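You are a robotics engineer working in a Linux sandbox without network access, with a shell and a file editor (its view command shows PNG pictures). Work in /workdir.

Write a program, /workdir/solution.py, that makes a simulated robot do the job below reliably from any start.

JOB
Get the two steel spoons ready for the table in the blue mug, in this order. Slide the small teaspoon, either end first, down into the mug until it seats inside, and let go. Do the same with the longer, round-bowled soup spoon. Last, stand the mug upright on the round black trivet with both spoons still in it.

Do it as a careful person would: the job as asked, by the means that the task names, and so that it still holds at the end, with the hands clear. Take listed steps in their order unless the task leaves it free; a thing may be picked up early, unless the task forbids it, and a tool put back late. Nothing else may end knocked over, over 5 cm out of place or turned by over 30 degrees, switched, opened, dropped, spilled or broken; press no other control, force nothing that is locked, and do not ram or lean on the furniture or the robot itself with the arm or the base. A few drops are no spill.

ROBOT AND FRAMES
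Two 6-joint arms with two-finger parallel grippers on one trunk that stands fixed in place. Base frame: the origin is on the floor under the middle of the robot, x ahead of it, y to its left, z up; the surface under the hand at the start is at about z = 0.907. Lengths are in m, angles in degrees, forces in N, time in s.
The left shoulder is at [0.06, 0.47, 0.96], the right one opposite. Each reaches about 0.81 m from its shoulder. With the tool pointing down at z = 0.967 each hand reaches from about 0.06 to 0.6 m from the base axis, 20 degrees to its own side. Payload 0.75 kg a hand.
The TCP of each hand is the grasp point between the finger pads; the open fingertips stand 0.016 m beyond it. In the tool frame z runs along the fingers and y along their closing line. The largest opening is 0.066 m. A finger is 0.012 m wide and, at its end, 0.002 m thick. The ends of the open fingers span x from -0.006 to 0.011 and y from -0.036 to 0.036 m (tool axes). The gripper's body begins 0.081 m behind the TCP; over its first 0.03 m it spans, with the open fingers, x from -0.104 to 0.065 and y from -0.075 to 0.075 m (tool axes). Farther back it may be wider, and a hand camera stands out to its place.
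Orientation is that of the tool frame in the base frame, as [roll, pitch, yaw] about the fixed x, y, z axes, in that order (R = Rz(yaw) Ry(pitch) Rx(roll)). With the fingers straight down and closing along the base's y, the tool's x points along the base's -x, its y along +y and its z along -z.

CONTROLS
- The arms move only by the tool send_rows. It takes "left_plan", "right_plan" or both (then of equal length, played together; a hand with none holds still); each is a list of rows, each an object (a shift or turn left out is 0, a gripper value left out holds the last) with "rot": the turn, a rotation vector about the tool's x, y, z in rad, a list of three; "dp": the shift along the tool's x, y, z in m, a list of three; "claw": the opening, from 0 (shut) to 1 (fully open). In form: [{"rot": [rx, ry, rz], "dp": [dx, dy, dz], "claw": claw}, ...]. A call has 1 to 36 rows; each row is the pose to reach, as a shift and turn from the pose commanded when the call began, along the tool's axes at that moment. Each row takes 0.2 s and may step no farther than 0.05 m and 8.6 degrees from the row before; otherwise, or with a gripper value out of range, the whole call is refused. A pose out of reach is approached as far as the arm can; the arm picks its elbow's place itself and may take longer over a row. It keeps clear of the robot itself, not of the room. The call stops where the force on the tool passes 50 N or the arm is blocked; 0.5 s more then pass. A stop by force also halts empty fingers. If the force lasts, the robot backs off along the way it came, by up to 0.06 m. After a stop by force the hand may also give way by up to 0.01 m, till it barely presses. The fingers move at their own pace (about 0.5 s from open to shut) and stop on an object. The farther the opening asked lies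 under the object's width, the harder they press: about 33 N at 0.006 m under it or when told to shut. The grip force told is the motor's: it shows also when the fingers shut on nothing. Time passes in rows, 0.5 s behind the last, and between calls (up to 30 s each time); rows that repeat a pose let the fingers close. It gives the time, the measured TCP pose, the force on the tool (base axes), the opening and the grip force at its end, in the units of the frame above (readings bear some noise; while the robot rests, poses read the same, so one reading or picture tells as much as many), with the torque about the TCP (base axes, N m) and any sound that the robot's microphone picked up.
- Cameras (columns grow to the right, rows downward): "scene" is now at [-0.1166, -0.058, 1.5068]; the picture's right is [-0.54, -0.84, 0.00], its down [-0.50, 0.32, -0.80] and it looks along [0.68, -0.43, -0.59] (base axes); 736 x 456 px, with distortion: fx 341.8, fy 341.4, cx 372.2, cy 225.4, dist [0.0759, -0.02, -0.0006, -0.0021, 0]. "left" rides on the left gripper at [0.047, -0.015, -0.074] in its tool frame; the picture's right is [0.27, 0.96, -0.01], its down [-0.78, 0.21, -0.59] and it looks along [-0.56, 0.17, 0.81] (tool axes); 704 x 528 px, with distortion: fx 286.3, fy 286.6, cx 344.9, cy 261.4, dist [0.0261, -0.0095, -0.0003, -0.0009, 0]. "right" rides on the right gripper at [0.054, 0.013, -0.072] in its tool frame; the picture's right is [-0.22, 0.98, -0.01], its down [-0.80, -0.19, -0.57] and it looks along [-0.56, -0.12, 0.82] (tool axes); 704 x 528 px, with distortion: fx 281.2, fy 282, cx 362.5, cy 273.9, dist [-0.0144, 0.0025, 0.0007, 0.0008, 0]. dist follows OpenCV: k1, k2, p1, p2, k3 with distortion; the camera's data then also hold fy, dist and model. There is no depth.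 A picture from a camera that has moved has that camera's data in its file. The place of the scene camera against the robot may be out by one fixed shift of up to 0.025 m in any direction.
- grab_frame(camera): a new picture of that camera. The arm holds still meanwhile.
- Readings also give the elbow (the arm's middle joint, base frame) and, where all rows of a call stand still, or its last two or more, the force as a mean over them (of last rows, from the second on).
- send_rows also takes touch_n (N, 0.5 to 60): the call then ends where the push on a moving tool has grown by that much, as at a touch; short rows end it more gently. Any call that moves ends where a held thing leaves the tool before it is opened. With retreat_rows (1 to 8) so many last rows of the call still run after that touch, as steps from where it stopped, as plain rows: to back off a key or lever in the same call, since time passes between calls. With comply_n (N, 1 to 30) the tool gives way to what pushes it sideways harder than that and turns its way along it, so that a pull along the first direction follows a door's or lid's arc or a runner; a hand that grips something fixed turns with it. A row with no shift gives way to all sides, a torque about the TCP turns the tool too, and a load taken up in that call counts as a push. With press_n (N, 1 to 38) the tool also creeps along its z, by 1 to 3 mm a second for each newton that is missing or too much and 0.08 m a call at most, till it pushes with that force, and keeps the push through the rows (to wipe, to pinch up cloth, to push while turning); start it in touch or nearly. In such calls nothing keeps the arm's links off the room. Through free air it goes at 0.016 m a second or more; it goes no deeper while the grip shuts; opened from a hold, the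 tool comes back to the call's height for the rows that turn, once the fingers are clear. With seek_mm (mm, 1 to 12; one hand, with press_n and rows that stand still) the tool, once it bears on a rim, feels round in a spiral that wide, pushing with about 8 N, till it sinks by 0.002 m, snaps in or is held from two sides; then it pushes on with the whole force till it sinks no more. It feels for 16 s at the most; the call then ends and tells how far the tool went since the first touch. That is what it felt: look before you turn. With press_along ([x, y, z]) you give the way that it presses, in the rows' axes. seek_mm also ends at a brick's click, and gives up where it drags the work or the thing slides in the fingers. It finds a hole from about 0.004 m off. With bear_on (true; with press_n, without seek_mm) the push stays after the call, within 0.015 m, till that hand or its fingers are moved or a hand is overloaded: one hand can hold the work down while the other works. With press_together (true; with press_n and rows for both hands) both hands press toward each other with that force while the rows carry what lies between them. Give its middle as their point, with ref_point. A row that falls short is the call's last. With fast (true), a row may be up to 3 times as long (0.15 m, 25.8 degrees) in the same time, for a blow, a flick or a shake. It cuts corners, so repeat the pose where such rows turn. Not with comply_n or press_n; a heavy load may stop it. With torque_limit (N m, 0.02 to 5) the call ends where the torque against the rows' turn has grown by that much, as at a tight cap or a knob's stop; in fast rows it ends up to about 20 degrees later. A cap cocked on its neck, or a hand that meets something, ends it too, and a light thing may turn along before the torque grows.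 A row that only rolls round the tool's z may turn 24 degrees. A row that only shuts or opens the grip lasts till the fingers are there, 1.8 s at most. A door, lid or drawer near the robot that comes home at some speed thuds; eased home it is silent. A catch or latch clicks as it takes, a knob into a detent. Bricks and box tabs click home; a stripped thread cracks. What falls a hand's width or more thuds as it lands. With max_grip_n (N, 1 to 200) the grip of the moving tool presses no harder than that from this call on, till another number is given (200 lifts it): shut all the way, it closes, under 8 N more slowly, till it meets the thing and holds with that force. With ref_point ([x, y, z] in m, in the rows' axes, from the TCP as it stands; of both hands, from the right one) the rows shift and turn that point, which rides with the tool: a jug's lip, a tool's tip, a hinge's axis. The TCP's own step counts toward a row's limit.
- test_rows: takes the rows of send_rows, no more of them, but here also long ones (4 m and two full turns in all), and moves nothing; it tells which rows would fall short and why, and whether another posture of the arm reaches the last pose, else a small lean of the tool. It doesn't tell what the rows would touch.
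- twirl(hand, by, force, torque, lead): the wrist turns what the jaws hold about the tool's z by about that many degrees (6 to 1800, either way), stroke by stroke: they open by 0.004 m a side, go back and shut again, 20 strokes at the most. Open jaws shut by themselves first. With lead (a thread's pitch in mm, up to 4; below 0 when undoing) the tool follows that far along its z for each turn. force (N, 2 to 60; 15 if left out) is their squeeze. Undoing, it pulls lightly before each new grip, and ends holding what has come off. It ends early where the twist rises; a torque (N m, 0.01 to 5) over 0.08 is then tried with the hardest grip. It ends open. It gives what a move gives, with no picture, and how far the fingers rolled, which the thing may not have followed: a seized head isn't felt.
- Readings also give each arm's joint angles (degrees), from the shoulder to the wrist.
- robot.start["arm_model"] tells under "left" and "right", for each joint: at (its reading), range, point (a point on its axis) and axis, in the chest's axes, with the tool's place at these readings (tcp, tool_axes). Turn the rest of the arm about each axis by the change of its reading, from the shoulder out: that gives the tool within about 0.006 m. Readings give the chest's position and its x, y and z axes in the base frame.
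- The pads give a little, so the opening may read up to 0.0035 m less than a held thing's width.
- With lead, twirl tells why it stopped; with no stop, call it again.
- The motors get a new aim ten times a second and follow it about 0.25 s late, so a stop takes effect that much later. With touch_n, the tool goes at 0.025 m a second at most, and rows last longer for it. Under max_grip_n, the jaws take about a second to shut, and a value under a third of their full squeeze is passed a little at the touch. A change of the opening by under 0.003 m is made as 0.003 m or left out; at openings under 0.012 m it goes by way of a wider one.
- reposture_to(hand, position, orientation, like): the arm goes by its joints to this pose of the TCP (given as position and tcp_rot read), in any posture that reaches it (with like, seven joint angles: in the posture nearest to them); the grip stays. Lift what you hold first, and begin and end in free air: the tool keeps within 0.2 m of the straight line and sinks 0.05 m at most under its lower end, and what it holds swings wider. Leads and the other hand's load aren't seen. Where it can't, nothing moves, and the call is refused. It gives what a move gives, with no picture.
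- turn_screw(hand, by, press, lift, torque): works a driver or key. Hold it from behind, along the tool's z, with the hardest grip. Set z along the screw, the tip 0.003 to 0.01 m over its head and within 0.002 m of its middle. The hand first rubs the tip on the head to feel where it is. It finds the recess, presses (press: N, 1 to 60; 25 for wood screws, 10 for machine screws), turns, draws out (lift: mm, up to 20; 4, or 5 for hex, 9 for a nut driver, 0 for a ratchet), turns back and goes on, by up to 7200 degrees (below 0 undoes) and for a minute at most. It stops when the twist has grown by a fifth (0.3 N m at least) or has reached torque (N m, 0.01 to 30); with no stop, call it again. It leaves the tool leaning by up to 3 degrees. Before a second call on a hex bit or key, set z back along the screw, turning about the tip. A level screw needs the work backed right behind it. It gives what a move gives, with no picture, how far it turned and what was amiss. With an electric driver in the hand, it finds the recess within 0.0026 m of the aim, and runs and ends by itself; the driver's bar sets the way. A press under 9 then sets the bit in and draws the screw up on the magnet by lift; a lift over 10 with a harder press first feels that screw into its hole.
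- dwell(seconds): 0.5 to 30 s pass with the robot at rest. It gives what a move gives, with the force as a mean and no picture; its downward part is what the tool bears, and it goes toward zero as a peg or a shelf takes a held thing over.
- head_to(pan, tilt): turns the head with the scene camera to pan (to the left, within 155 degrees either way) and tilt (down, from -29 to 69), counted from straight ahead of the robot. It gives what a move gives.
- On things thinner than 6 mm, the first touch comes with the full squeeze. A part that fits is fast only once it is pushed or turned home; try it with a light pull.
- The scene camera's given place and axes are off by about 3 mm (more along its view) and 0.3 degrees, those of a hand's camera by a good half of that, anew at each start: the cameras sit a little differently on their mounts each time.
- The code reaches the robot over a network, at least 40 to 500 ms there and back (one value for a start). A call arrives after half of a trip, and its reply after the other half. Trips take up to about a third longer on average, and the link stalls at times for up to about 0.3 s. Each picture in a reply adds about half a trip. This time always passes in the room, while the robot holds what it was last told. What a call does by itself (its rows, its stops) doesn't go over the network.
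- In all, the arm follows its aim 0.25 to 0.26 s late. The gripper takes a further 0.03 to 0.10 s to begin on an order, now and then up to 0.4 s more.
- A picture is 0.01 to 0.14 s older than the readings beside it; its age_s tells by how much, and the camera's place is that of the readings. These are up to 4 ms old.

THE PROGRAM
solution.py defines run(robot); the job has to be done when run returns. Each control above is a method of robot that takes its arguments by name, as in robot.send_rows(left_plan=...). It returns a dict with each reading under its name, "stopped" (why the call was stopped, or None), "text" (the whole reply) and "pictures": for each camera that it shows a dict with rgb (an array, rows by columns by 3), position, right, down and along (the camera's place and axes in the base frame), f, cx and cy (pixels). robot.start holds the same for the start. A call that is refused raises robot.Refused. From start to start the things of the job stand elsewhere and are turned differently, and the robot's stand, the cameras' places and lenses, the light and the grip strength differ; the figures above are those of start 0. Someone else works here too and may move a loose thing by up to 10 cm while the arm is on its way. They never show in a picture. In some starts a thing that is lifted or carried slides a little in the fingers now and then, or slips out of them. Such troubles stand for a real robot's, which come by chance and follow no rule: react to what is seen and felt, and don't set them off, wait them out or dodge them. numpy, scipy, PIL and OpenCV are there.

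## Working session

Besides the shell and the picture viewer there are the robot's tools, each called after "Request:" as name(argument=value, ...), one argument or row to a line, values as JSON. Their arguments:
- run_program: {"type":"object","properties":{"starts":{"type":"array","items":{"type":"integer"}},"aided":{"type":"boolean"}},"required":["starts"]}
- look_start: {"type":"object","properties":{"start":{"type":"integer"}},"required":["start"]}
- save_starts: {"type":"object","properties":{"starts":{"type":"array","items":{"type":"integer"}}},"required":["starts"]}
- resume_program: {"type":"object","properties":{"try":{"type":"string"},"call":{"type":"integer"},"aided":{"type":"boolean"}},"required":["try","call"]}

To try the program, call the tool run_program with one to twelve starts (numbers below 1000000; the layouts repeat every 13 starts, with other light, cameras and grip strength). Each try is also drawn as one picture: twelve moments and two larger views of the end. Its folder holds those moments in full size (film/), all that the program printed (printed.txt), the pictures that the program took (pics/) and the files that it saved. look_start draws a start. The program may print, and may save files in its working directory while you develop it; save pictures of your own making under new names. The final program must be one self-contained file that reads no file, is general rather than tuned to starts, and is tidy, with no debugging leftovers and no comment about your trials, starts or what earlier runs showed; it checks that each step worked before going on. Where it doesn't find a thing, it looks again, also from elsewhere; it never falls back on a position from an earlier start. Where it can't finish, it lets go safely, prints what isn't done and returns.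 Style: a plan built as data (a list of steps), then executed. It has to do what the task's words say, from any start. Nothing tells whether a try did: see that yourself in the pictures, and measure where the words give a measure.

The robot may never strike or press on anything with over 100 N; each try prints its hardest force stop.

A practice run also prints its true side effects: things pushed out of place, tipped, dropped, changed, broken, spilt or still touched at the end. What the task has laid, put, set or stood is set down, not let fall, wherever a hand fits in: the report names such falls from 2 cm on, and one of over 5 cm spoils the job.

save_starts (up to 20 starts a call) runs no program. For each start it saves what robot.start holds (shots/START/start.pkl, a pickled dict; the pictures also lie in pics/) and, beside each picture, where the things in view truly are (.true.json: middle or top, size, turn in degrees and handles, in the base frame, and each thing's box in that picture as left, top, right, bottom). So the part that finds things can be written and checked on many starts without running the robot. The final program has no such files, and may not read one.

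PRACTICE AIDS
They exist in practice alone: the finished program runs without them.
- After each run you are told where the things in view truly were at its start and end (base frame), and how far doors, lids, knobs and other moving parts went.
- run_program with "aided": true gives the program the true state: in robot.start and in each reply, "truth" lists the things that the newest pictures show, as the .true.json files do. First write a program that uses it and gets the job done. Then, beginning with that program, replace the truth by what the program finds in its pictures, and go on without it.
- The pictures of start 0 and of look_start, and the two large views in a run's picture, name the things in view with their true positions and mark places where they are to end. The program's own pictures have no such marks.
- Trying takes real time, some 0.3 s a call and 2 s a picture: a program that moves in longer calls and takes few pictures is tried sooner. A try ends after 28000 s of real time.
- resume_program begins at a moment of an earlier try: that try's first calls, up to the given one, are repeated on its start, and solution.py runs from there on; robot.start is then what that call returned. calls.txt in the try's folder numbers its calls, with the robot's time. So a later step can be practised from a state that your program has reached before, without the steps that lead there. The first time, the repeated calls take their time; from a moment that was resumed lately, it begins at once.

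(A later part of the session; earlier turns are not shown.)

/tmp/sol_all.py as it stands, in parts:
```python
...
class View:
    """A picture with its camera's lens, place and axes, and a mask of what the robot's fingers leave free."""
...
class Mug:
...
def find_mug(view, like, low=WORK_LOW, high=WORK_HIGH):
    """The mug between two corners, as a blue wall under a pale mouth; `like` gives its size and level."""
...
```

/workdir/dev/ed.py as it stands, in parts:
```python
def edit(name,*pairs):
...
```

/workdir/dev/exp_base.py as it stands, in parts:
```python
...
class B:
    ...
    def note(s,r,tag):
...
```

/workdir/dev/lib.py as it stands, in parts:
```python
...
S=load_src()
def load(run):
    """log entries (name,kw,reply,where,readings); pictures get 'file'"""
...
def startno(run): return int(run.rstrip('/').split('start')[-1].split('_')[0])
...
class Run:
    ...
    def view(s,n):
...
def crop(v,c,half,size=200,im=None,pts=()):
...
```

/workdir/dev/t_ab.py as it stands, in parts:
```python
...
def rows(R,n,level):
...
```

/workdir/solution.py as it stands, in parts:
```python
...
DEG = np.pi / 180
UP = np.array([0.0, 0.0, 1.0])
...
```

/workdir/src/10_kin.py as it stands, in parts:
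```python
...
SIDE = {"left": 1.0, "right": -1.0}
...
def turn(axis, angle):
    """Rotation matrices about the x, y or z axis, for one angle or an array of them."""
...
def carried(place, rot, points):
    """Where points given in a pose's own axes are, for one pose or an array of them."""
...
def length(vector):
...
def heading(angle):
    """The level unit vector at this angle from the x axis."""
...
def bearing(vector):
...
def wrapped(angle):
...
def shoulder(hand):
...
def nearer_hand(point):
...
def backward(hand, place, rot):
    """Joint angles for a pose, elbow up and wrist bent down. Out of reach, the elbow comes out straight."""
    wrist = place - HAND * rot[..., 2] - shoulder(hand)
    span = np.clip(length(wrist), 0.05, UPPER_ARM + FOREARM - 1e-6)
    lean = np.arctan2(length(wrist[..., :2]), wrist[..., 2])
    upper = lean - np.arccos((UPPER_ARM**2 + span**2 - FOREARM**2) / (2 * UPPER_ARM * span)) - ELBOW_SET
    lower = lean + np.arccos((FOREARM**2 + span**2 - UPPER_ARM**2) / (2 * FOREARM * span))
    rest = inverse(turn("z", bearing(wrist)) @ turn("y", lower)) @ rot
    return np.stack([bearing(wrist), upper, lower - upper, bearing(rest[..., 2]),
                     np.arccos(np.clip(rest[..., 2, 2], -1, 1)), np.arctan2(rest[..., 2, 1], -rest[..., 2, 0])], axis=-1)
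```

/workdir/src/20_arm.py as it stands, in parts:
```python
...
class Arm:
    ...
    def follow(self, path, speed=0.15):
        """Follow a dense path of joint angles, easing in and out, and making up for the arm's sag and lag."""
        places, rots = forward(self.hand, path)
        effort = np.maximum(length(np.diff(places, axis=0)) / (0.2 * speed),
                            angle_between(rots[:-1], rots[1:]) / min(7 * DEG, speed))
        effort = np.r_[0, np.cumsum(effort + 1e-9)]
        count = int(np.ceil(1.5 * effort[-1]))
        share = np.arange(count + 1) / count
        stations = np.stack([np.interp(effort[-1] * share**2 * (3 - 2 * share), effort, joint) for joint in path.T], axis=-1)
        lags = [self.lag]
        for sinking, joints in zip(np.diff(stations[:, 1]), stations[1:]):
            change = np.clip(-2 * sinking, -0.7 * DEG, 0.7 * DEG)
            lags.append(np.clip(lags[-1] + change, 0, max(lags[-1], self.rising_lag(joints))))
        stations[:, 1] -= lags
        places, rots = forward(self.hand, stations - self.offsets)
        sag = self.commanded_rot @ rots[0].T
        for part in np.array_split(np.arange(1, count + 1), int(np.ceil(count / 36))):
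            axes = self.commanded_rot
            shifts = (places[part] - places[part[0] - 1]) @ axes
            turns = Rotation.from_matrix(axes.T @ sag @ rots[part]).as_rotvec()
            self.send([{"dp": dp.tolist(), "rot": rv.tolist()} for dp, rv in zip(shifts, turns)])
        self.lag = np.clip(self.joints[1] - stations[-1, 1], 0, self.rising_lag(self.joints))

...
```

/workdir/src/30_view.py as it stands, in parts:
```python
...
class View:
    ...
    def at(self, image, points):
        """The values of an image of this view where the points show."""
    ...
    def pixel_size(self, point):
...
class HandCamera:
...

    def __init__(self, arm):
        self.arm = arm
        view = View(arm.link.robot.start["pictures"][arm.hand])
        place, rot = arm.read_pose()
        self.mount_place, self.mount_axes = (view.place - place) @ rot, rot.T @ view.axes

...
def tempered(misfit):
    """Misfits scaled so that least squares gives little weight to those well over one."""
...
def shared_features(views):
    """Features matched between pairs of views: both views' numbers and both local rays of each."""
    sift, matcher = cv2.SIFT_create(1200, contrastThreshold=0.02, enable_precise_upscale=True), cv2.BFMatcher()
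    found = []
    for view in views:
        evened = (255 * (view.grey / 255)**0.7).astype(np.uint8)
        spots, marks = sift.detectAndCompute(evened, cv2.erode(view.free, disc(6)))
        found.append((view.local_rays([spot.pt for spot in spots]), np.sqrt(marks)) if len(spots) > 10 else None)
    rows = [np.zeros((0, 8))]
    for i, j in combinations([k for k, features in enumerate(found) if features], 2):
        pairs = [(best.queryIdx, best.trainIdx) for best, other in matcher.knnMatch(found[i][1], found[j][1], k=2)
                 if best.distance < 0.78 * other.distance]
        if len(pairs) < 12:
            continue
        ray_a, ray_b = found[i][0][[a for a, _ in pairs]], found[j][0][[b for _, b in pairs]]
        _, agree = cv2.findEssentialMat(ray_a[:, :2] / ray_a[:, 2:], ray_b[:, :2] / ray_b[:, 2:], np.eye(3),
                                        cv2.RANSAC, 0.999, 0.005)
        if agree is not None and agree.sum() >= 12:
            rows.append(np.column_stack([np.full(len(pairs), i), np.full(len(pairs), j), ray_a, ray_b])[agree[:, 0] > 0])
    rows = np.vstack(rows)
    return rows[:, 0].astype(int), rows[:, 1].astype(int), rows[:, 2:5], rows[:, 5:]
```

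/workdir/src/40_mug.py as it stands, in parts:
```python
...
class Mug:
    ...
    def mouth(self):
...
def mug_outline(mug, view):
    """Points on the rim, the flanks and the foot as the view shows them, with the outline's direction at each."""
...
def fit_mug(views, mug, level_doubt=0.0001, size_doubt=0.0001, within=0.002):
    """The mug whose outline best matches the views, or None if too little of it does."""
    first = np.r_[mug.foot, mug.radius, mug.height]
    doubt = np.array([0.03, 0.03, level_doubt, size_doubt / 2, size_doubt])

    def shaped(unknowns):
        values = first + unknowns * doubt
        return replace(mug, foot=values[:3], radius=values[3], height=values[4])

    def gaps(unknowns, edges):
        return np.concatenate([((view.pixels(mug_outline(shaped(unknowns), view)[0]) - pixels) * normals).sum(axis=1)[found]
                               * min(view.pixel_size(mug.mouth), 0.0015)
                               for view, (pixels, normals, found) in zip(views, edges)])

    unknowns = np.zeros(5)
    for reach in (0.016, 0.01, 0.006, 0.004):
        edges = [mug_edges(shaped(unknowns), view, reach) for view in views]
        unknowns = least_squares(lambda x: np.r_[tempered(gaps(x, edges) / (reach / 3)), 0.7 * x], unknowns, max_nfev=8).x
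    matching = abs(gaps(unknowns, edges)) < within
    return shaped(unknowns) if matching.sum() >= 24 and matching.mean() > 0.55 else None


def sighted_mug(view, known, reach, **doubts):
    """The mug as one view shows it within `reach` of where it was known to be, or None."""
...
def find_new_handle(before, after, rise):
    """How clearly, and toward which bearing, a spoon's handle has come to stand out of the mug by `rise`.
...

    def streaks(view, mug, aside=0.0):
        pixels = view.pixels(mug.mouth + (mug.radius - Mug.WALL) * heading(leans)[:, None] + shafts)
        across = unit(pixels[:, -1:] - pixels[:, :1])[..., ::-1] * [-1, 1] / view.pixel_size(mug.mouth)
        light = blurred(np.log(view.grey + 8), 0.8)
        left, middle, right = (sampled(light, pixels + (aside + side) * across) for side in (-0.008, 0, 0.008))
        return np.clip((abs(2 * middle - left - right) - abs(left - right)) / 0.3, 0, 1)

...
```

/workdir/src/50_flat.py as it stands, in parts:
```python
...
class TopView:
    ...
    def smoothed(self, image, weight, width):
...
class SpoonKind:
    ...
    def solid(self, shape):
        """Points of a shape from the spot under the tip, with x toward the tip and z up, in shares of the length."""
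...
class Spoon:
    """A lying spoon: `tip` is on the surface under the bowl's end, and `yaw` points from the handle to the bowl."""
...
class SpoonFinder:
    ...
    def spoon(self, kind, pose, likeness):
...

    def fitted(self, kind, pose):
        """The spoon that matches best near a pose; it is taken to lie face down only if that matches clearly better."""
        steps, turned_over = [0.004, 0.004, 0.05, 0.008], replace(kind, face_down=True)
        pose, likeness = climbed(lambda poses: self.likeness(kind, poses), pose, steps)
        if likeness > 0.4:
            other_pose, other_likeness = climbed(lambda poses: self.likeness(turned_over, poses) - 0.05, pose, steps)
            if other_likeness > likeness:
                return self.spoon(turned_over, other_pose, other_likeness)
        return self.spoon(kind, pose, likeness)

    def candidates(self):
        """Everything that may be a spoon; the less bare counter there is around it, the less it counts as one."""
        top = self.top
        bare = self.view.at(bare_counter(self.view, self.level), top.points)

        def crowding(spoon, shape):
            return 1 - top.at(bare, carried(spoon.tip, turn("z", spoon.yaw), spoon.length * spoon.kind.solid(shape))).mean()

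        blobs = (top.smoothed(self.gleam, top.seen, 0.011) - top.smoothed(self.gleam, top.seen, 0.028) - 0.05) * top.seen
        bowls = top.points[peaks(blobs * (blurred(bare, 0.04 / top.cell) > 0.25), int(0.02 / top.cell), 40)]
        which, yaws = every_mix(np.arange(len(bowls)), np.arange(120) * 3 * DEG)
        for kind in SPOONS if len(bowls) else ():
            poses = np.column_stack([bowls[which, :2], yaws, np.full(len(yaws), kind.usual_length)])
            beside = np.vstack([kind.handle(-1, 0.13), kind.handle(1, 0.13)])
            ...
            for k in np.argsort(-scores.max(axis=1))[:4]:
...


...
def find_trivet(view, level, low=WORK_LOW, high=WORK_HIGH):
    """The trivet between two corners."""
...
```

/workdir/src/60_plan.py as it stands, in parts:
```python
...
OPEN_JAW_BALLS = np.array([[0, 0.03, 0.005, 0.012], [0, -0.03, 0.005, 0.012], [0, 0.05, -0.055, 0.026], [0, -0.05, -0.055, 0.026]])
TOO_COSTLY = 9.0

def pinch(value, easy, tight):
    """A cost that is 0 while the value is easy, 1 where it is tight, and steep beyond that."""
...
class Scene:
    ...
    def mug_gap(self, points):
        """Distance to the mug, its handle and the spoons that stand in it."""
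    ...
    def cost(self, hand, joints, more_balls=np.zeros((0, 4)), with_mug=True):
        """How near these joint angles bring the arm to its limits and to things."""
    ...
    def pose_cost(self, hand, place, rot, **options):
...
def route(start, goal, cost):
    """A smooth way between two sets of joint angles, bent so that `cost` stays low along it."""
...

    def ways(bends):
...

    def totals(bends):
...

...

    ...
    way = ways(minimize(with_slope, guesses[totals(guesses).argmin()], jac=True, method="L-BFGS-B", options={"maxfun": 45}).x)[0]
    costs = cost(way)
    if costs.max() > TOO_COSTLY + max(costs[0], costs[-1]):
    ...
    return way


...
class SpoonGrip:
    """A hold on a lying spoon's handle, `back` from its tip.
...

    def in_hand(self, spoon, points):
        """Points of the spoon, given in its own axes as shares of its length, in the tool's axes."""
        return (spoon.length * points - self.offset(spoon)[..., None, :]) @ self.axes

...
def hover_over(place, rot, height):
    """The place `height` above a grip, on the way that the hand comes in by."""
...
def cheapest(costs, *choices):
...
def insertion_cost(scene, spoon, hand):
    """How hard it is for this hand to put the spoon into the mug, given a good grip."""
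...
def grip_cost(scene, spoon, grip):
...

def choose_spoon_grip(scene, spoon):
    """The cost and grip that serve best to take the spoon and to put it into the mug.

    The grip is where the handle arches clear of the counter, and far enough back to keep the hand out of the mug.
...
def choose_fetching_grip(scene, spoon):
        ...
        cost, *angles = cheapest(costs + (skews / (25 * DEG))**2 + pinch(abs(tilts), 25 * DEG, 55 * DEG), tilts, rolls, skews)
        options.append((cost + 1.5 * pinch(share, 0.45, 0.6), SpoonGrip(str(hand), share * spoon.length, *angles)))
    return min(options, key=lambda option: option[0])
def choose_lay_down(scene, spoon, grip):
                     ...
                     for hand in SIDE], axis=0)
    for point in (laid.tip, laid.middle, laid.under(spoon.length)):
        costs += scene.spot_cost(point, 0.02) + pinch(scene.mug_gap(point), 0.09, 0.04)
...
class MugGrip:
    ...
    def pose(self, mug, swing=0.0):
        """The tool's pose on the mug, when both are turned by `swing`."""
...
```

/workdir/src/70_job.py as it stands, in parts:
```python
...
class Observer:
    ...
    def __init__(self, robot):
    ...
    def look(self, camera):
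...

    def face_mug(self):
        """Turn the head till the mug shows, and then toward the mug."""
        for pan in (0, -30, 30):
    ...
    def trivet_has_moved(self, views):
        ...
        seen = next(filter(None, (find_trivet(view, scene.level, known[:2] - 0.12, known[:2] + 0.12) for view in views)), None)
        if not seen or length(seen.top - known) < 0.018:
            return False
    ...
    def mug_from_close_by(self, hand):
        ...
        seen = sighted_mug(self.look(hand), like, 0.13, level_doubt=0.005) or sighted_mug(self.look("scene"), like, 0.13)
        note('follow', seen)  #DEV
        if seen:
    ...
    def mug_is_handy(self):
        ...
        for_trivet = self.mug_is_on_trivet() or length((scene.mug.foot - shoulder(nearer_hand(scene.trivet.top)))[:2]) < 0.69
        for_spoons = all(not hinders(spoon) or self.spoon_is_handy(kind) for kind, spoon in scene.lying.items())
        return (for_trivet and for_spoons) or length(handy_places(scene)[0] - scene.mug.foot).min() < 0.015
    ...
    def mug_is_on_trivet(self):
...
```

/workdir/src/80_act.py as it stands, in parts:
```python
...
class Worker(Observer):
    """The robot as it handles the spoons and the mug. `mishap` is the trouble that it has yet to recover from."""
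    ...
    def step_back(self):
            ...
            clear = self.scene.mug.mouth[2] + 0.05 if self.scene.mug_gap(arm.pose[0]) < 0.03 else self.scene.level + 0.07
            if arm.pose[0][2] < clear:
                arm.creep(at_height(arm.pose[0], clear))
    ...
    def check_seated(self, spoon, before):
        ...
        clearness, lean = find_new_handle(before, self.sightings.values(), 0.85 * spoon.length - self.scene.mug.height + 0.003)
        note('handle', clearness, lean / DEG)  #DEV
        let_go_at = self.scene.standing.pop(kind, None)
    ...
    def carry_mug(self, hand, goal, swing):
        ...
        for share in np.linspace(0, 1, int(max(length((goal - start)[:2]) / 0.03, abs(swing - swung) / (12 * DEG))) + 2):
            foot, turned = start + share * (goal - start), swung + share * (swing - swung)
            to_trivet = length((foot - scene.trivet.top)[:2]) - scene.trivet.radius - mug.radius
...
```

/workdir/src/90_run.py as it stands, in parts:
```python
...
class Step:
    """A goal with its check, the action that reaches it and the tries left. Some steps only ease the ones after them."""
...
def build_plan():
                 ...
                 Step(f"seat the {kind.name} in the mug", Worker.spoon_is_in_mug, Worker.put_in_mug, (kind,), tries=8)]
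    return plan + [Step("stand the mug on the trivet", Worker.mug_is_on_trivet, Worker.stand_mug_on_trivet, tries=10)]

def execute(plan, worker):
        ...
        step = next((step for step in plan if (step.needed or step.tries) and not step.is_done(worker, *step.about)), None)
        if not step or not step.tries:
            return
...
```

```bash
cd /workdir; cp solution.py /tmp/before.py; awk 'length>120 && length<=125 {print FILENAME": "length": "$0}' src/*.py
```

```text
src/10_kin.py: 121:                      np.arccos(np.clip(rest[..., 2, 2], -1, 1)), np.arctan2(rest[..., 2, 1], -rest[..., 2, 0])], axis=-1)
src/20_arm.py: 125:         stations = np.stack([np.interp(effort[-1] * share**2 * (3 - 2 * share), effort, joint) for joint in path.T], axis=-1)
src/30_view.py: 124:     FINGER_HULL = np.array([[0.008, -0.001, 0.018], [-0.007, -0.001, 0.018], [0.008, 0.004, 0.018], [0.026, -0.001, -0.045],
src/30_view.py: 122:                             [-0.03, -0.001, -0.066], [0.028, 0.03, -0.045], [0.028, 0.12, -0.045], [-0.03, 0.12, -0.066]])
src/30_view.py: 121:             rows.append(np.column_stack([np.full(len(pairs), i), np.full(len(pairs), j), ray_a, ray_b])[agree[:, 0] > 0])
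src/40_mug.py: 124:         return np.concatenate([((view.pixels(mug_outline(shaped(unknowns), view)[0]) - pixels) * normals).sum(axis=1)[found]
src/40_mug.py: 122:         unknowns = least_squares(lambda x: np.r_[tempered(gaps(x, edges) / (reach / 3)), 0.7 * x], unknowns, max_nfev=8).x
src/40_mug.py: 123:     wall = mug.foot + mug.radius * heading(bearing(before.place - mug.foot) + angles) + (mug.height * levels)[:, None] * UP
src/40_mug.py: 124:     shafts = np.linspace(rise - 0.045, rise, 16)[:, None] * (UP + np.tan(slants)[:, None] * heading(leans + sways))[:, None]
src/50_flat.py: 122:     """A spoon's usual length, and its bowl's length and width as shares of that. Face down, it is still the same kind."""
src/50_flat.py: 124:             return 1 - top.at(bare, carried(spoon.tip, turn("z", spoon.yaw), spoon.length * spoon.kind.solid(shape))).mean()
src/50_flat.py: 121:         blobs = (top.smoothed(self.gleam, top.seen, 0.011) - top.smoothed(self.gleam, top.seen, 0.028) - 0.05) * top.seen
src/50_flat.py: 124:     A poorer match than `enough` will do where a spoon was lying; the kinds that were put into the mug need a very good one.
src/60_plan.py: 125:     return np.max([scene.pose_cost(grip.hand, hover_over(place, rot, height), rot) for height in (0, 0.05)], axis=0) + repeat
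src/60_plan.py: 124:     """How straight the arm is when it lifts the mug from a pose; a straight arm reads its own friction as a large force."""
src/70_job.py: 124:         arm.follow(route(arm.joints, goal, lambda joints: self.scene.cost(hand, joints, balls) + extra_cost(joints)), speed)
src/70_job.py: 121:         seen = sighted_mug(self.look(hand), like, 0.13, level_doubt=0.005) or sighted_mug(self.look("scene"), like, 0.13)
src/70_job.py: 121:         """Whether the mug stands well for the hands that fetch the spoons and serve the trivet, or as well as can be."""
src/70_job.py: 125:         for_trivet = self.mug_is_on_trivet() or length((scene.mug.foot - shoulder(nearer_hand(scene.trivet.top)))[:2]) < 0.69
src/80_act.py: 121:             clear = self.scene.mug.mouth[2] + 0.05 if self.scene.mug_gap(arm.pose[0]) < 0.03 else self.scene.level + 0.07
src/80_act.py: 121:         """Feel for the counter on either side of the handle, shut the jaws and lift. Returns the level that was felt."""
src/80_act.py: 121:         for share in np.linspace(0, 1, int(max(length((goal - start)[:2]) / 0.03, abs(swing - swung) / (12 * DEG))) + 2):
src/90_run.py: 121:     """A goal with its check, the action that reaches it and the tries left. Some steps only ease the ones after them."""
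src/90_run.py: 123:         step = next((step for step in plan if (step.needed or step.tries) and not step.is_done(worker, *step.about)), None)
src/90_run.py: 122:     print("Not done: " + "; ".join(undone) if undone else "Both spoons are in the mug, and the mug stands on the trivet.")
```

```bash
cd /workdir; cp -r src old/src_035; python3 - <<'E'
import glob,re
# wrap over-long code lines at the shallowest place inside brackets, aligned with the opening bracket
def wrap(l):
    stack=[]; opts=[]; q=None
    for i,c in enumerate(l):
        if q:
            if c==q: q=None
            continue
        if c in '"\'': q=c
        elif c in '([{': stack.append(i)
        elif c in ')]}':
            if stack: stack.pop()
        elif c==' ' and stack and i<=120:
            rest=l[i+1:]
            rank=0 if rest.startswith('for ') else 1 if rest.startswith(('if ','else ')) else 2 if l[i-1]==',' else 3 if re.match(r'[-+] ',rest) else 4 if re.match(r'[*/@] ',rest) else None
            if rank is not None and stack[-1]+1+len(rest)<=120 and stack[-1]<62: opts.append((len(stack),rank,-i,stack[-1]))
    if not opts: return None
    _,_,i,col=min(opts); return l[:-i]+'\n'+' '*(col+1)+l[-i+1:]
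for f in sorted(glob.glob('src/*.py')):
    out=[]
    for l in open(f).read().split('\n'):
        if len(l)>120 and '#DEV' not in l:
            w=None if '"""' in l or '`' in l or l.lstrip().startswith(('np.arccos','FINGER_HULL','[-0.03')) else wrap(l)
            print(w if w else 'MANUAL '+f+' '+l.strip()[:60]); l=w or l
        out.append(l)
    open(f,'w').write('\n'.join(out))
E
```

```text
MANUAL src/10_kin.py np.arccos(np.clip(rest[..., 2, 2], -1, 1)), np.arctan2(rest[
        stations = np.stack([np.interp(effort[-1] * share**2 * (3 - 2 * share), effort, joint) for joint in path.T],
                            axis=-1)
MANUAL src/30_view.py FINGER_HULL = np.array([[0.008, -0.001, 0.018], [-0.007, -0.
MANUAL src/30_view.py [-0.03, -0.001, -0.066], [0.028, 0.03, -0.045], [0.028, 0.12
            rows.append(np.column_stack([np.full(len(pairs), i), np.full(len(pairs), j), ray_a,
                                         ray_b])[agree[:, 0] > 0])
        return np.concatenate([((view.pixels(mug_outline(shaped(unknowns), view)[0]) - pixels)
                                * normals).sum(axis=1)[found]
        unknowns = least_squares(lambda x: np.r_[tempered(gaps(x, edges) / (reach / 3)), 0.7 * x], unknowns,
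                                 max_nfev=8).x
    wall = mug.foot + mug.radius * heading(bearing(before.place - mug.foot)
                                           + angles) + (mug.height * levels)[:, None] * UP
    shafts = np.linspace(rise - 0.045, rise,
                         16)[:, None] * (UP + np.tan(slants)[:, None] * heading(leans + sways))[:, None]
MANUAL src/50_flat.py """A spoon's usual length, and its bowl's length and width a
        return carried(bowls, turn("z", poses[:, 2]),
                       poses[:, 3, None, None] * (kind.solid(shape) + [kind.bowl_length / 2, 0, 0]))
        return Spoon(kind, np.array([x, y, self.level]) + size * kind.bowl_length / 2 * heading(yaw), wrapped(yaw),
                     size, likeness)
            return 1 - top.at(bare,
                              carried(spoon.tip, turn("z", spoon.yaw), spoon.length * spoon.kind.solid(shape))).mean()
        blobs = (top.smoothed(self.gleam, top.seen, 0.011) - top.smoothed(self.gleam, top.seen, 0.028)
                 - 0.05) * top.seen
MANUAL src/50_flat.py A poorer match than `enough` will do where a spoon was lying
    fits = [climbed(score, pose, [0.003, 0.003, 0.03, 0])
            for pose in (known, rough, rough + [0, 0, 0.04, 0], rough - [0, 0, 0.04, 0])]
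    dull = np.maximum(cv2.dilate(old, disc(1)) * np.median(new / old),
                      cv2.morphologyEx(new, cv2.MORPH_OPEN, disc(0.014 / pixel)))
    droops, skews, slides = every_mix(np.arange(-16, 75 - grip.tilt / DEG, 2) * DEG, np.arange(-12, 13, 3) * DEG,
                                      np.arange(-6, 5) * 0.005)
OPEN_JAW_BALLS = np.array([[0, 0.03, 0.005, 0.012], [0, -0.03, 0.005, 0.012], [0, 0.05, -0.055, 0.026],
                           [0, -0.05, -0.055, 0.026]])
        gaps += [length(points - point) - 0.008 for kind, lean in self.standing.items()
                 for point in standing_handle(mug, kind, lean)[::2]]
        centres = np.concatenate([carried(place, rot, balls[:, :3]), bend + np.arange(4)[:, None] / 4 * (wrist - bend)],
                                 axis=-2)
    way = ways(minimize(with_slope, guesses[totals(guesses).argmin()], jac=True, method="L-BFGS-B",
                        options={"maxfun": 45}).x)[0]
        return np.stack(np.broadcast_arrays(-self.back - behind * np.cos(self.skew), -behind * np.sin(self.skew),
                                            height), axis=-1)
        tips = [mug.mouth + 0.055 * UP - 0.15 * span, mug.mouth + 0.018 * UP - 0.15 * span,
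                mug.foot + Mug.FLOOR * UP - 0.45 * span]
    return min(choose_insertion(scene, spoon, SpoonGrip(hand, 0.7 * spoon.length, tilt * DEG, 0.0))[0]
               for tilt in (10, 20, 30))
    repeat = sum(np.exp(-((grip.back - miss.back) / 0.008)**2 - ((grip.tilt - miss.tilt) / (20 * DEG))**2)
                 for miss in scene.missed)
    return np.max([scene.pose_cost(grip.hand, hover_over(place, rot, height), rot) for height in (0, 0.05)],
                  axis=0) + repeat
        cost, *angles = cheapest(costs + (skews / (25 * DEG))**2 + pinch(abs(tilts), 25 * DEG, 55 * DEG), tilts, rolls,
                                 skews)
    costs += np.min([grip_cost(scene, laid, SpoonGrip(hand, 0.7 * spoon.length, 20 * DEG, 0.0))
                     + insertion_cost(scene, spoon, hand)
MANUAL src/60_plan.py """How straight the arm is when it lifts the mug from a pose
        arm.follow(route(arm.joints, goal, lambda joints: self.scene.cost(hand, joints, balls) + extra_cost(joints)),
                   speed)
        seen = next(filter(None, (find_trivet(view, scene.level, known[:2] - 0.12, known[:2] + 0.12)
                                  for view in views)), None)
        seen = sighted_mug(self.look(hand), like, 0.13,
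                           level_doubt=0.005) or sighted_mug(self.look("scene"), like, 0.13)
MANUAL src/70_job.py """Whether the mug stands well for the hands that fetch the 
        for_trivet = self.mug_is_on_trivet() or length((scene.mug.foot
                                                        - shoulder(nearer_hand(scene.trivet.top)))[:2]) < 0.69
MANUAL src/80_act.py clear = self.scene.mug.mouth[2] + 0.05 if self.scene.mug_gap
MANUAL src/80_act.py """Feel for the counter on either side of the handle, shut t
        clearness, lean = find_new_handle(before, self.sightings.values(),
                                          0.85 * spoon.length - self.scene.mug.height + 0.003)
        for share in np.linspace(0, 1,
                                 int(max(length((goal - start)[:2]) / 0.03, abs(swing - swung) / (12 * DEG))) + 2):
MANUAL src/90_run.py """A goal with its check, the action that reaches it and the
        plan += [Step(f"lay the {kind.name} ready to hand", Worker.spoon_is_handy, Worker.bring_spoon_near, (kind,),
                      needed=False),
        step = next((step for step in plan if (step.needed or step.tries) and not step.is_done(worker, *step.about)),
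                    None)
    print("Not done: " + "; ".join(undone) if undone
          else "Both spoons are in the mug, and the mug stands on the trivet.")
```

```bash
cd /workdir/dev; python3 - <<'E'
from ed import edit
edit('10_kin.py', ('    return np.stack([bearing(wrist), upper', '\n\n\n'),
'''    bend, roll = np.arccos(np.clip(rest[..., 2, 2], -1, 1)), np.arctan2(rest[..., 2, 1], -rest[..., 2, 0])
    return np.stack([bearing(wrist), upper, lower - upper, bearing(rest[..., 2]), bend, roll], axis=-1)''')
edit('20_arm.py', ('        stations = np.stack([np.interp(', '        lags = [self.lag]'),
'''        eased = effort[-1] * share**2 * (3 - 2 * share)
        stations = np.stack([np.interp(eased, effort, joint) for joint in path.T], axis=-1)
''')
edit('30_view.py', ('    FINGER_HULL = np', '\n    def __init__(self, arm)'),
'''    FINGER_HULL = np.array([[0.008, -0.001, 0.018], [-0.007, -0.001, 0.018], [0.008, 0.004, 0.018],
                            [0.026, -0.001, -0.045], [-0.03, -0.001, -0.066], [0.028, 0.03, -0.045],
                            [0.028, 0.12, -0.045], [-0.03, 0.12, -0.066]])
''', ('            rows.append(np.column_stack', '    rows = np.vstack(rows)'),
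'''            matches = np.column_stack([np.full(len(pairs), i), np.full(len(pairs), j), ray_a, ray_b])
            rows.append(matches[agree[:, 0] > 0])
''')
edit('40_mug.py', ('        return np.concatenate([((view.pixels', '\n    unknowns = np.zeros(5)'),
'''        outlines = [view.pixels(mug_outline(shaped(unknowns), view)[0]) for view in views]
        scales = [min(view.pixel_size(mug.mouth), 0.0015) for view in views]
        return np.concatenate([((outline - pixels) * normals).sum(axis=1)[found] * scale
                               for outline, scale, (pixels, normals, found) in zip(outlines, scales, edges)])

    def misfit(unknowns, edges, noise):
        return np.r_[tempered(gaps(unknowns, edges) / noise), 0.7 * unknowns]
''', ('        unknowns = least_squares(lambda', '    matching ='),
'''        unknowns = least_squares(misfit, unknowns, args=(edges, reach / 3), max_nfev=8).x
''', ('    wall = mug.foot + mug.radius * heading(bearing(before', '    sags ='),
'''    facing = bearing(before.place - mug.foot)
    wall = mug.foot + mug.radius * heading(facing + angles) + (mug.height * levels)[:, None] * UP
''', ('    shafts = np.linspace', '\n    def streaks'),
'''    slopes = UP + np.tan(slants)[:, None] * heading(leans + sways)
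    shafts = np.linspace(rise - 0.045, rise, 16)[:, None] * slopes[:, None]
''')
edit('50_flat.py', 'Face down, it is still the same kind.', 'Face down, it is the same kind.',
('        return Spoon(kind, np.array([x, y', '\n    def fitted'),
'''        tip = np.array([x, y, self.level]) + size * kind.bowl_length / 2 * heading(yaw)
        return Spoon(kind, tip, wrapped(yaw), size, likeness)
''', ('            return 1 - top.at(bare,', '        bowls = top.points'),
'''            points = carried(spoon.tip, turn("z", spoon.yaw), spoon.length * spoon.kind.solid(shape))
            return 1 - top.at(bare, points).mean()

        fine, coarse = (top.smoothed(self.gleam, top.seen, width) for width in (0.011, 0.028))
        blobs = (fine - coarse - 0.05) * top.seen
''', 'the kinds that were put into the mug need a very good one.', 'a kind that is in the mug needs a very good one.')
edit('60_plan.py', ('OPEN_JAW_BALLS = np', 'TOO_COSTLY = '),
'''OPEN_JAW_BALLS = np.array([[0, 0.03, 0.005, 0.012], [0, -0.03, 0.005, 0.012],
                           [0, 0.05, -0.055, 0.026], [0, -0.05, -0.055, 0.026]])
''', ('        centres = np.concatenate', '        radii ='),
'''        forearm = bend + np.arange(4)[:, None] / 4 * (wrist - bend)
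        centres = np.concatenate([carried(place, rot, balls[:, :3]), forearm], axis=-2)
''', ('    way = ways(minimize', '    costs = cost(way)'),
'''    guess = guesses[totals(guesses).argmin()]
    way = ways(minimize(with_slope, guess, jac=True, method="L-BFGS-B", options={"maxfun": 45}).x)[0]
''', ('        return np.stack(np.broadcast_arrays', '\n    def in_hand'),
'''        along, aside = -self.back - behind * np.cos(self.skew), -behind * np.sin(self.skew)
        return np.stack(np.broadcast_arrays(along, aside, height), axis=-1)
''', ('    return np.max([scene.pose_cost(grip.hand, hover_over', '\n\ndef choose_spoon_grip'),
'''    costs = [scene.pose_cost(grip.hand, hover_over(place, rot, height), rot) for height in (0, 0.05)]
    return np.max(costs, axis=0) + repeat
''', ('        cost, *angles = cheapest', '        options.append((cost + 1.5'),
'''        costs += (skews / (25 * DEG))**2 + pinch(abs(tilts), 25 * DEG, 55 * DEG)
        cost, *angles = cheapest(costs, tilts, rolls, skews)
''', ('    costs += np.min([grip_cost(scene, laid', '    for point in (laid.tip'),
'''    next_grips = [SpoonGrip(hand, 0.7 * spoon.length, 20 * DEG, 0.0) for hand in SIDE]
    costs += np.min([grip_cost(scene, laid, new) + insertion_cost(scene, spoon, new.hand) for new in next_grips], axis=0)
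''')
edit('60_plan.py', '''    costs += np.min([grip_cost(scene, laid, new) + insertion_cost(scene, spoon, new.hand) for new in next_grips], axis=0)
''', '''    costs += np.minimum(*(grip_cost(scene, laid, new) + insertion_cost(scene, spoon, new.hand) for new in next_grips))
''', 'when it lifts the mug from a pose; a straight arm reads its own friction as a large force.', 'as it lifts the mug from a pose; a straight arm reads its friction as a large force.')
edit('70_job.py', ('        arm.follow(route(', '\n    def face_mug'),
'''        way = route(arm.joints, goal, lambda joints: self.scene.cost(hand, joints, balls) + extra_cost(joints))
        arm.follow(way, speed)
''', ('        seen = next(filter(None, (find_trivet', '        if not seen or length(seen.top'),
'''        sightings = (find_trivet(view, scene.level, known[:2] - 0.12, known[:2] + 0.12) for view in views)
        seen = next(filter(None, sightings), None)
''', ('        seen = sighted_mug(self.look(hand)', "        note('follow'"),
'''        by_hand = sighted_mug(self.look(hand), like, 0.13, level_doubt=0.005)
        seen = by_hand or sighted_mug(self.look("scene"), like, 0.13)
''', 'Whether the mug stands well for the hands that fetch the spoons and serve the trivet, or as well as can be.',
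'Whether the mug stands well for the hands that serve the spoons and the trivet, or as well as can be.',
('        for_trivet = self', '        for_spoons ='),
'''        reach = length((scene.mug.foot - shoulder(nearer_hand(scene.trivet.top)))[:2])
        for_trivet = self.mug_is_on_trivet() or reach < 0.69
''')
edit('80_act.py', ('            clear = self.scene.mug.mouth', '            if arm.pose[0][2] < clear'),
'''            at_mug = self.scene.mug_gap(arm.pose[0]) < 0.03
            clear = self.scene.mug.mouth[2] + 0.05 if at_mug else self.scene.level + 0.07
''', 'Returns the level that was felt.', 'Returns the level felt.',
('        clearness, lean = find_new_handle', "        note('handle'"),
'''        rise = 0.85 * spoon.length - self.scene.mug.height + 0.003
        clearness, lean = find_new_handle(before, self.sightings.values(), rise)
''', ('        for share in np.linspace(0, 1,', '            foot, turned ='),
'''        steps = int(max(length((goal - start)[:2]) / 0.03, abs(swing - swung) / (12 * DEG)))
        for share in np.linspace(0, 1, steps + 2):
''')
edit('90_run.py', 'Some steps only ease the ones after them.', 'Some steps only ease later ones.',
('        plan += [Step(f"lay', '    return plan +'),
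'''        plan += [Step(f"lay the {kind.name} ready", Worker.spoon_is_handy, Worker.bring_spoon_near, (kind,), needed=False),
                 Step(f"seat the {kind.name} in the mug", Worker.spoon_is_in_mug, Worker.put_in_mug, (kind,), tries=8)]
'''.replace('(kind,), needed=False)', '(kind,),\n                      needed=False)').replace('} ready"', '} ready to hand"'),
('        step = next((step', '        if not step or'),
'''        in_force = [step for step in plan if step.needed or step.tries]
        step = next((step for step in in_force if not step.is_done(worker, *step.about)), None)
''', ('    print("Not done', None),
'''    if undone:
        print("Not done: " + "; ".join(undone))
    else:
        print("Both spoons are in the mug, and the mug stands on the trivet.")
''')
E
cd ..; ./build.sh final; awk 'length>120' solution.py; diff /tmp/before.py solution.py | grep -c '^>'; grep -n -E "note\(|keep\(|DEV|truth" solution.py; tail -48 solution.py
```

```text
1847 solution.py
85
# ---------------------------------------------------------------------------------------------- the plan

@dataclass
class Step:
    """A goal with its check, the action that reaches it and the tries left. Some steps only ease later ones."""
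    goal: str
    is_done: callable
    action: callable
    about: tuple = ()
    tries: int = 6
    needed: bool = True


def build_plan():
    plan = [Step("stand back with empty hands", Worker.has_recovered, Worker.recover, tries=20),
            Step("find the upright mug and the trivet", Worker.sees_mug, Worker.survey),
            Step("find both spoons", Worker.knows_spoons, Worker.search_for_spoons, tries=10),
            Step("bring the mug within easy reach", Worker.mug_is_handy, Worker.bring_mug_near, needed=False)]
    for kind in SPOONS:
        plan += [Step(f"lay the {kind.name} ready to hand", Worker.spoon_is_handy, Worker.bring_spoon_near, (kind,),
                      needed=False),
                 Step(f"seat the {kind.name} in the mug", Worker.spoon_is_in_mug, Worker.put_in_mug, (kind,), tries=8)]
    return plan + [Step("stand the mug on the trivet", Worker.mug_is_on_trivet, Worker.stand_mug_on_trivet, tries=10)]


def execute(plan, worker):
    """Keep trying the first step that is not done, till all are or a needed one has no tries left."""
    while True:
        in_force = [step for step in plan if step.needed or step.tries]
        step = next((step for step in in_force if not step.is_done(worker, *step.about)), None)
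        if not step or not step.tries:
            return
        step.tries -= 1
        try:
            step.action(worker, *step.about)
        except Trouble as trouble:
            print(f"While trying to {step.goal}: {trouble}")
            worker.mishap = trouble


def run(robot):
    plan, worker = build_plan(), Worker(robot)
    execute(plan, worker)
    undone = [step.goal for step in plan if step.needed and not step.is_done(worker, *step.about)]
    if undone:
        print("Not done: " + "; ".join(undone))
    else:
        print("Both spoons are in the mug, and the mug stands on the trivet.")
```

Request:
run_program(
  starts=[104,105,106,107,108,109,110],
  aided=false,
)

```text
start 104: the program ran to its end; ended at 318 s after 274 calls; force stops 0; side effects: none; picture: runs/036_start104/film.png
truly, at the start (base frame, m): teaspoon middle [0.541, -0.224, 0.913], turned 103.0 degrees; mug middle [0.378, -0.178, 0.952], turned 133.0 degrees; soup spoon middle [0.324, -0.43, 0.916], turned 81.0 degrees; trivet middle [0.574, -0.476, 0.915], turned -106.0 degrees
truly, at the end (base frame, m): teaspoon middle [0.579, -0.483, 0.986], turned 127.0 degrees; mug middle [0.56, -0.465, 0.97], turned 128.0 degrees; soup spoon middle [0.578, -0.458, 1.0], turned -113.0 degrees; trivet middle [0.574, -0.476, 0.915], turned -106.0 degrees; box grater middle [0.506, -0.735, 1.025], turned -56.0 degrees
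truly, parts that move: dial turns from 0 (shut) to 355 (open) degrees: 0 at the start, 0 to 0 on the way, 0 at the end; top drawer unit drawer slides from 0 (shut) to 512 (open) mm: 0 at the start, 0 to 0 on the way, 0 at the end; second drawer unit drawer slides from 0 (shut) to 512 (open) mm: 0 at the start, 0 to 0 on the way, 0 at the end
Both spoons are in the mug, and the mug stands on the trivet.

start 105: the program ran to its end; ended at 428 s after 340 calls; force stops 0; side effects: none; picture: runs/036_start105/film.png
truly, at the start (base frame, m): teaspoon middle [0.444, 0.388, 0.919], turned 97.0 degrees; mug middle [0.535, 0.14, 0.961], turned -1.0 degrees; soup spoon middle [0.371, -0.03, 0.921], turned 178.0 degrees; trivet middle [0.577, -0.192, 0.921], turned -26.0 degrees; juice glass middle [0.645, -0.452, 0.95], turned -78.0 degrees
truly, at the end (base frame, m): teaspoon middle [0.585, -0.2, 0.999], turned 127.0 degrees; mug middle [0.588, -0.202, 0.98], turned -11.0 degrees; soup spoon middle [0.588, -0.184, 1.012], turned -139.0 degrees; trivet middle [0.577, -0.192, 0.921], turned -26.0 degrees
truly, parts that move: dial turns from 0 (shut) to 355 (open) degrees: 0 at the start, 0 to 0 on the way, 0 at the end; top drawer unit drawer slides from 0 (shut) to 476 (open) mm: 0 at the start, 0 to 0 on the way, 0 at the end; second drawer unit drawer slides from 0 (shut) to 476 (open) mm: 0 at the start, 0 to 0 on the way, 0 at the end
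Both spoons are in the mug, and the mug stands on the trivet.

start 106: the program ran to its end; ended at 466 s after 339 calls; force stops 0; side effects: none; picture: runs/036_start106/film.png
truly, at the start (base frame, m): teaspoon middle [0.456, 0.247, 0.918], turned -26.0 degrees; mug middle [0.543, 0.098, 0.96], turned 107.0 degrees; soup spoon middle [0.401, -0.292, 0.92], turned 122.0 degrees; trivet middle [0.584, -0.141, 0.92], turned -87.0 degrees; lid middle [0.639, 0.249, 1.005], turned -32.0 degrees
truly, at the end (base frame, m): teaspoon middle [0.592, -0.131, 0.998], turned 176.0 degrees; mug middle [0.579, -0.124, 0.978], turned 97.0 degrees; soup spoon middle [0.593, -0.122, 1.01], turned -124.0 degrees; trivet middle [0.583, -0.141, 0.92], turned -87.0 degrees
truly, parts that move: dial turns from 0 (shut) to 355 (open) degrees: 0 at the start, 0 to 0 on the way, 0 at the end; top drawer unit drawer slides from 0 (shut) to 488 (open) mm: 0 at the start, 0 to 0 on the way, 0 at the end; left crockery cupboard door turns from 0 (shut) to 108 (open) degrees: 0 at the start, 0 to 0 on the way, 0 at the end; second drawer unit drawer slides from 0 (shut) to 488 (open) mm: 0 at the start, 0 to 0 on the way, 0 at the end
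While trying to seat the teaspoon in the mug: the teaspoon is no longer where it was
Both spoons are in the mug, and the mug stands on the trivet.

start 107: the program ran to its end; ended at 492 s after 367 calls; force stops 0; side effects: none; picture: runs/036_start107/film.png
truly, at the start (base frame, m): teaspoon middle [0.5, 0.267, 0.909], turned 180.0 degrees; mug middle [0.493, 0.09, 0.953], turned 50.0 degrees; soup spoon middle [0.542, -0.234, 0.911], turned -13.0 degrees; trivet middle [0.645, -0.079, 0.912], turned -83.0 degrees; pepper mill middle [0.619, -0.419, 0.992], turned 43.0 degrees; juice glass middle [0.689, -0.508, 0.947], turned -134.0 degrees
truly, at the end (base frame, m): teaspoon middle [0.636, -0.092, 0.987], turned 105.0 degrees; mug middle [0.644, -0.076, 0.972], turned 44.0 degrees; soup spoon middle [0.646, -0.076, 1.001], turned -145.0 degrees; trivet middle [0.645, -0.079, 0.912], turned -83.0 degrees
truly, parts that move: dial turns from 0 (shut) to 355 (open) degrees: 0 at the start, 0 to 0 on the way, 0 at the end; top drawer unit drawer slides from 0 (shut) to 492 (open) mm: 0 at the start, 0 to 0 on the way, 0 at the end; right crockery cupboard door turns from 0 (shut) to 108 (open) degrees: 0 at the start, 0 to 0 on the way, 0 at the end; second drawer unit drawer slides from 0 (shut) to 492 (open) mm: 0 at the start, 0 to 0 on the way, 0 at the end
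Both spoons are in the mug, and the mug stands on the trivet.

start 108: the program ran to its end; ended at 353 s after 277 calls; force stops 0; side effects: none; picture: runs/036_start108/film.png
truly, at the start (base frame, m): teaspoon middle [0.438, 0.152, 0.914], turned -85.0 degrees; mug middle [0.342, -0.096, 0.956], turned -177.0 degrees; soup spoon middle [0.334, -0.38, 0.916], turned 99.0 degrees; trivet middle [0.545, -0.342, 0.917], turned 1.0 degrees; squash bottle cap middle [0.341, -0.625, 1.131], turned -123.0 degrees; squash bottle middle [0.341, -0.625, 1.021], turned -123.0 degrees
truly, at the end (base frame, m): teaspoon middle [0.555, -0.343, 0.991], turned 137.0 degrees; mug middle [0.526, -0.346, 0.975], turned -175.0 degrees; soup spoon middle [0.557, -0.337, 1.003], turned -162.0 degrees; trivet middle [0.545, -0.342, 0.917], turned 1.0 degrees; squash bottle cap middle [0.341, -0.625, 1.131], turned -123.0 degrees; squash bottle middle [0.341, -0.625, 1.021], turned -123.0 degrees
truly, parts that move: dial turns from 0 (shut) to 355 (open) degrees: 0 at the start, 0 to 0 on the way, 0 at the end; top drawer unit drawer slides from 0 (shut) to 506 (open) mm: 0 at the start, 0 to 0 on the way, 0 at the end; second drawer unit drawer slides from 0 (shut) to 506 (open) mm: 0 at the start, 0 to 0 on the way, 0 at the end
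While trying to seat the soup spoon in the mug: the soup spoon is no longer where it was
Both spoons are in the mug, and the mug stands on the trivet.

start 109: the program ran to its end; ended at 434 s after 352 calls; force stops 0; side effects: none; picture: runs/036_start109/film.png
truly, at the start (base frame, m): teaspoon middle [0.658, 0.042, 0.917], turned 80.0 degrees; mug middle [0.478, -0.062, 0.956], turned 179.0 degrees; soup spoon middle [0.391, -0.286, 0.919], turned 145.0 degrees; trivet middle [0.644, -0.231, 0.918], turned 67.0 degrees
truly, at the end (base frame, m): teaspoon middle [0.657, -0.232, 0.994], turned 157.0 degrees; mug middle [0.625, -0.235, 0.974], turned -173.0 degrees; soup spoon middle [0.637, -0.207, 1.008], turned -79.0 degrees; trivet middle [0.644, -0.231, 0.918], turned 67.0 degrees; box grater middle [0.534, -0.544, 1.027], turned 32.0 degrees
truly, parts that move: dial turns from 0 (shut) to 355 (open) degrees: 0 at the start, 0 to 0 on the way, 0 at the end; right crockery cupboard door turns from 0 (shut) to 108 (open) degrees: 0 at the start, 0 to 0 on the way, 0 at the end; top drawer unit drawer slides from 0 (shut) to 504 (open) mm: 0 at the start, 0 to 0 on the way, 0 at the end; second drawer unit drawer slides from 0 (shut) to 504 (open) mm: 0 at the start, 0 to 0 on the way, 0 at the end
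With the teaspoon in hand: stopped in row 1 (left hand): the held thing left the tool; the commanded pose is now the measured one
While trying to seat the teaspoon in the mug: the teaspoon is not in the mug
Both spoons are in the mug, and the mug stands on the trivet.

start 110: the program ran to its end; ended at 363 s after 281 calls; force stops 0; side effects: none; picture: runs/036_start110/film.png
truly, at the start (base frame, m): teaspoon middle [0.558, 0.144, 0.91], turned -142.0 degrees; mug middle [0.383, 0.115, 0.948], turned 88.0 degrees; soup spoon middle [0.492, -0.194, 0.912], turned 82.0 degrees; trivet middle [0.646, -0.083, 0.912], turned 0.0 degrees; lid middle [0.6, 0.346, 0.998], turned 93.0 degrees
truly, at the end (base frame, m): teaspoon middle [0.648, -0.082, 0.983], turned -128.0 degrees; mug middle [0.638, -0.069, 0.965], turned 89.0 degrees; soup spoon middle [0.651, -0.063, 0.998], turned -115.0 degrees; trivet middle [0.646, -0.083, 0.912], turned 0.0 degrees; lid middle [0.6, 0.346, 0.998], turned 93.0 degrees
truly, parts that move: dial turns from 0 (shut) to 355 (open) degrees: 0 at the start, 0 to 0 on the way, 0 at the end; top drawer unit drawer slides from 0 (shut) to 486 (open) mm: 0 at the start, 0 to 0 on the way, 0 at the end; second drawer unit drawer slides from 0 (shut) to 486 (open) mm: 0 at the start, 0 to 0 on the way, 0 at the end
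While trying to lay the teaspoon ready to hand: the teaspoon is no longer where it was
Both spoons are in the mug, and the mug stands on the trivet.
```

```bash
cd /workdir/dev; cat > ends.py <<'E'
from lib import *
# the last scene and right-hand pictures of each try, cut around the mug
ims=[]
for d in sorted(glob.glob(f'/workdir/runs/{sys.argv[1]}_*'),key=startno):
    col=[]; near=None
    for c in('scene','right'):
        f=sorted(glob.glob(f'{d}/pics/*_{c}.png'),key=lambda f:int(os.path.basename(f).split('_')[0]))[-1]
        j=json.load(open(f[:-3]+'json')); v=S.View({**j,'rgb':cv2.imread(f)[...,::-1].copy()})
        near=near or S.find_mug(v,S.Mug(0.925*S.UP))
        col.append(crop(v,near.foot+0.06*S.UP,0.125,260))
    im=np.vstack(col); cv2.putText(im,str(startno(d)),(4,20),0,0.7,(0,255,255),2); ims.append(im)
cv2.imwrite('/tmp/ends.png',np.hstack(ims))
E
python3 ends.py 036
```

```text
(no output)
```

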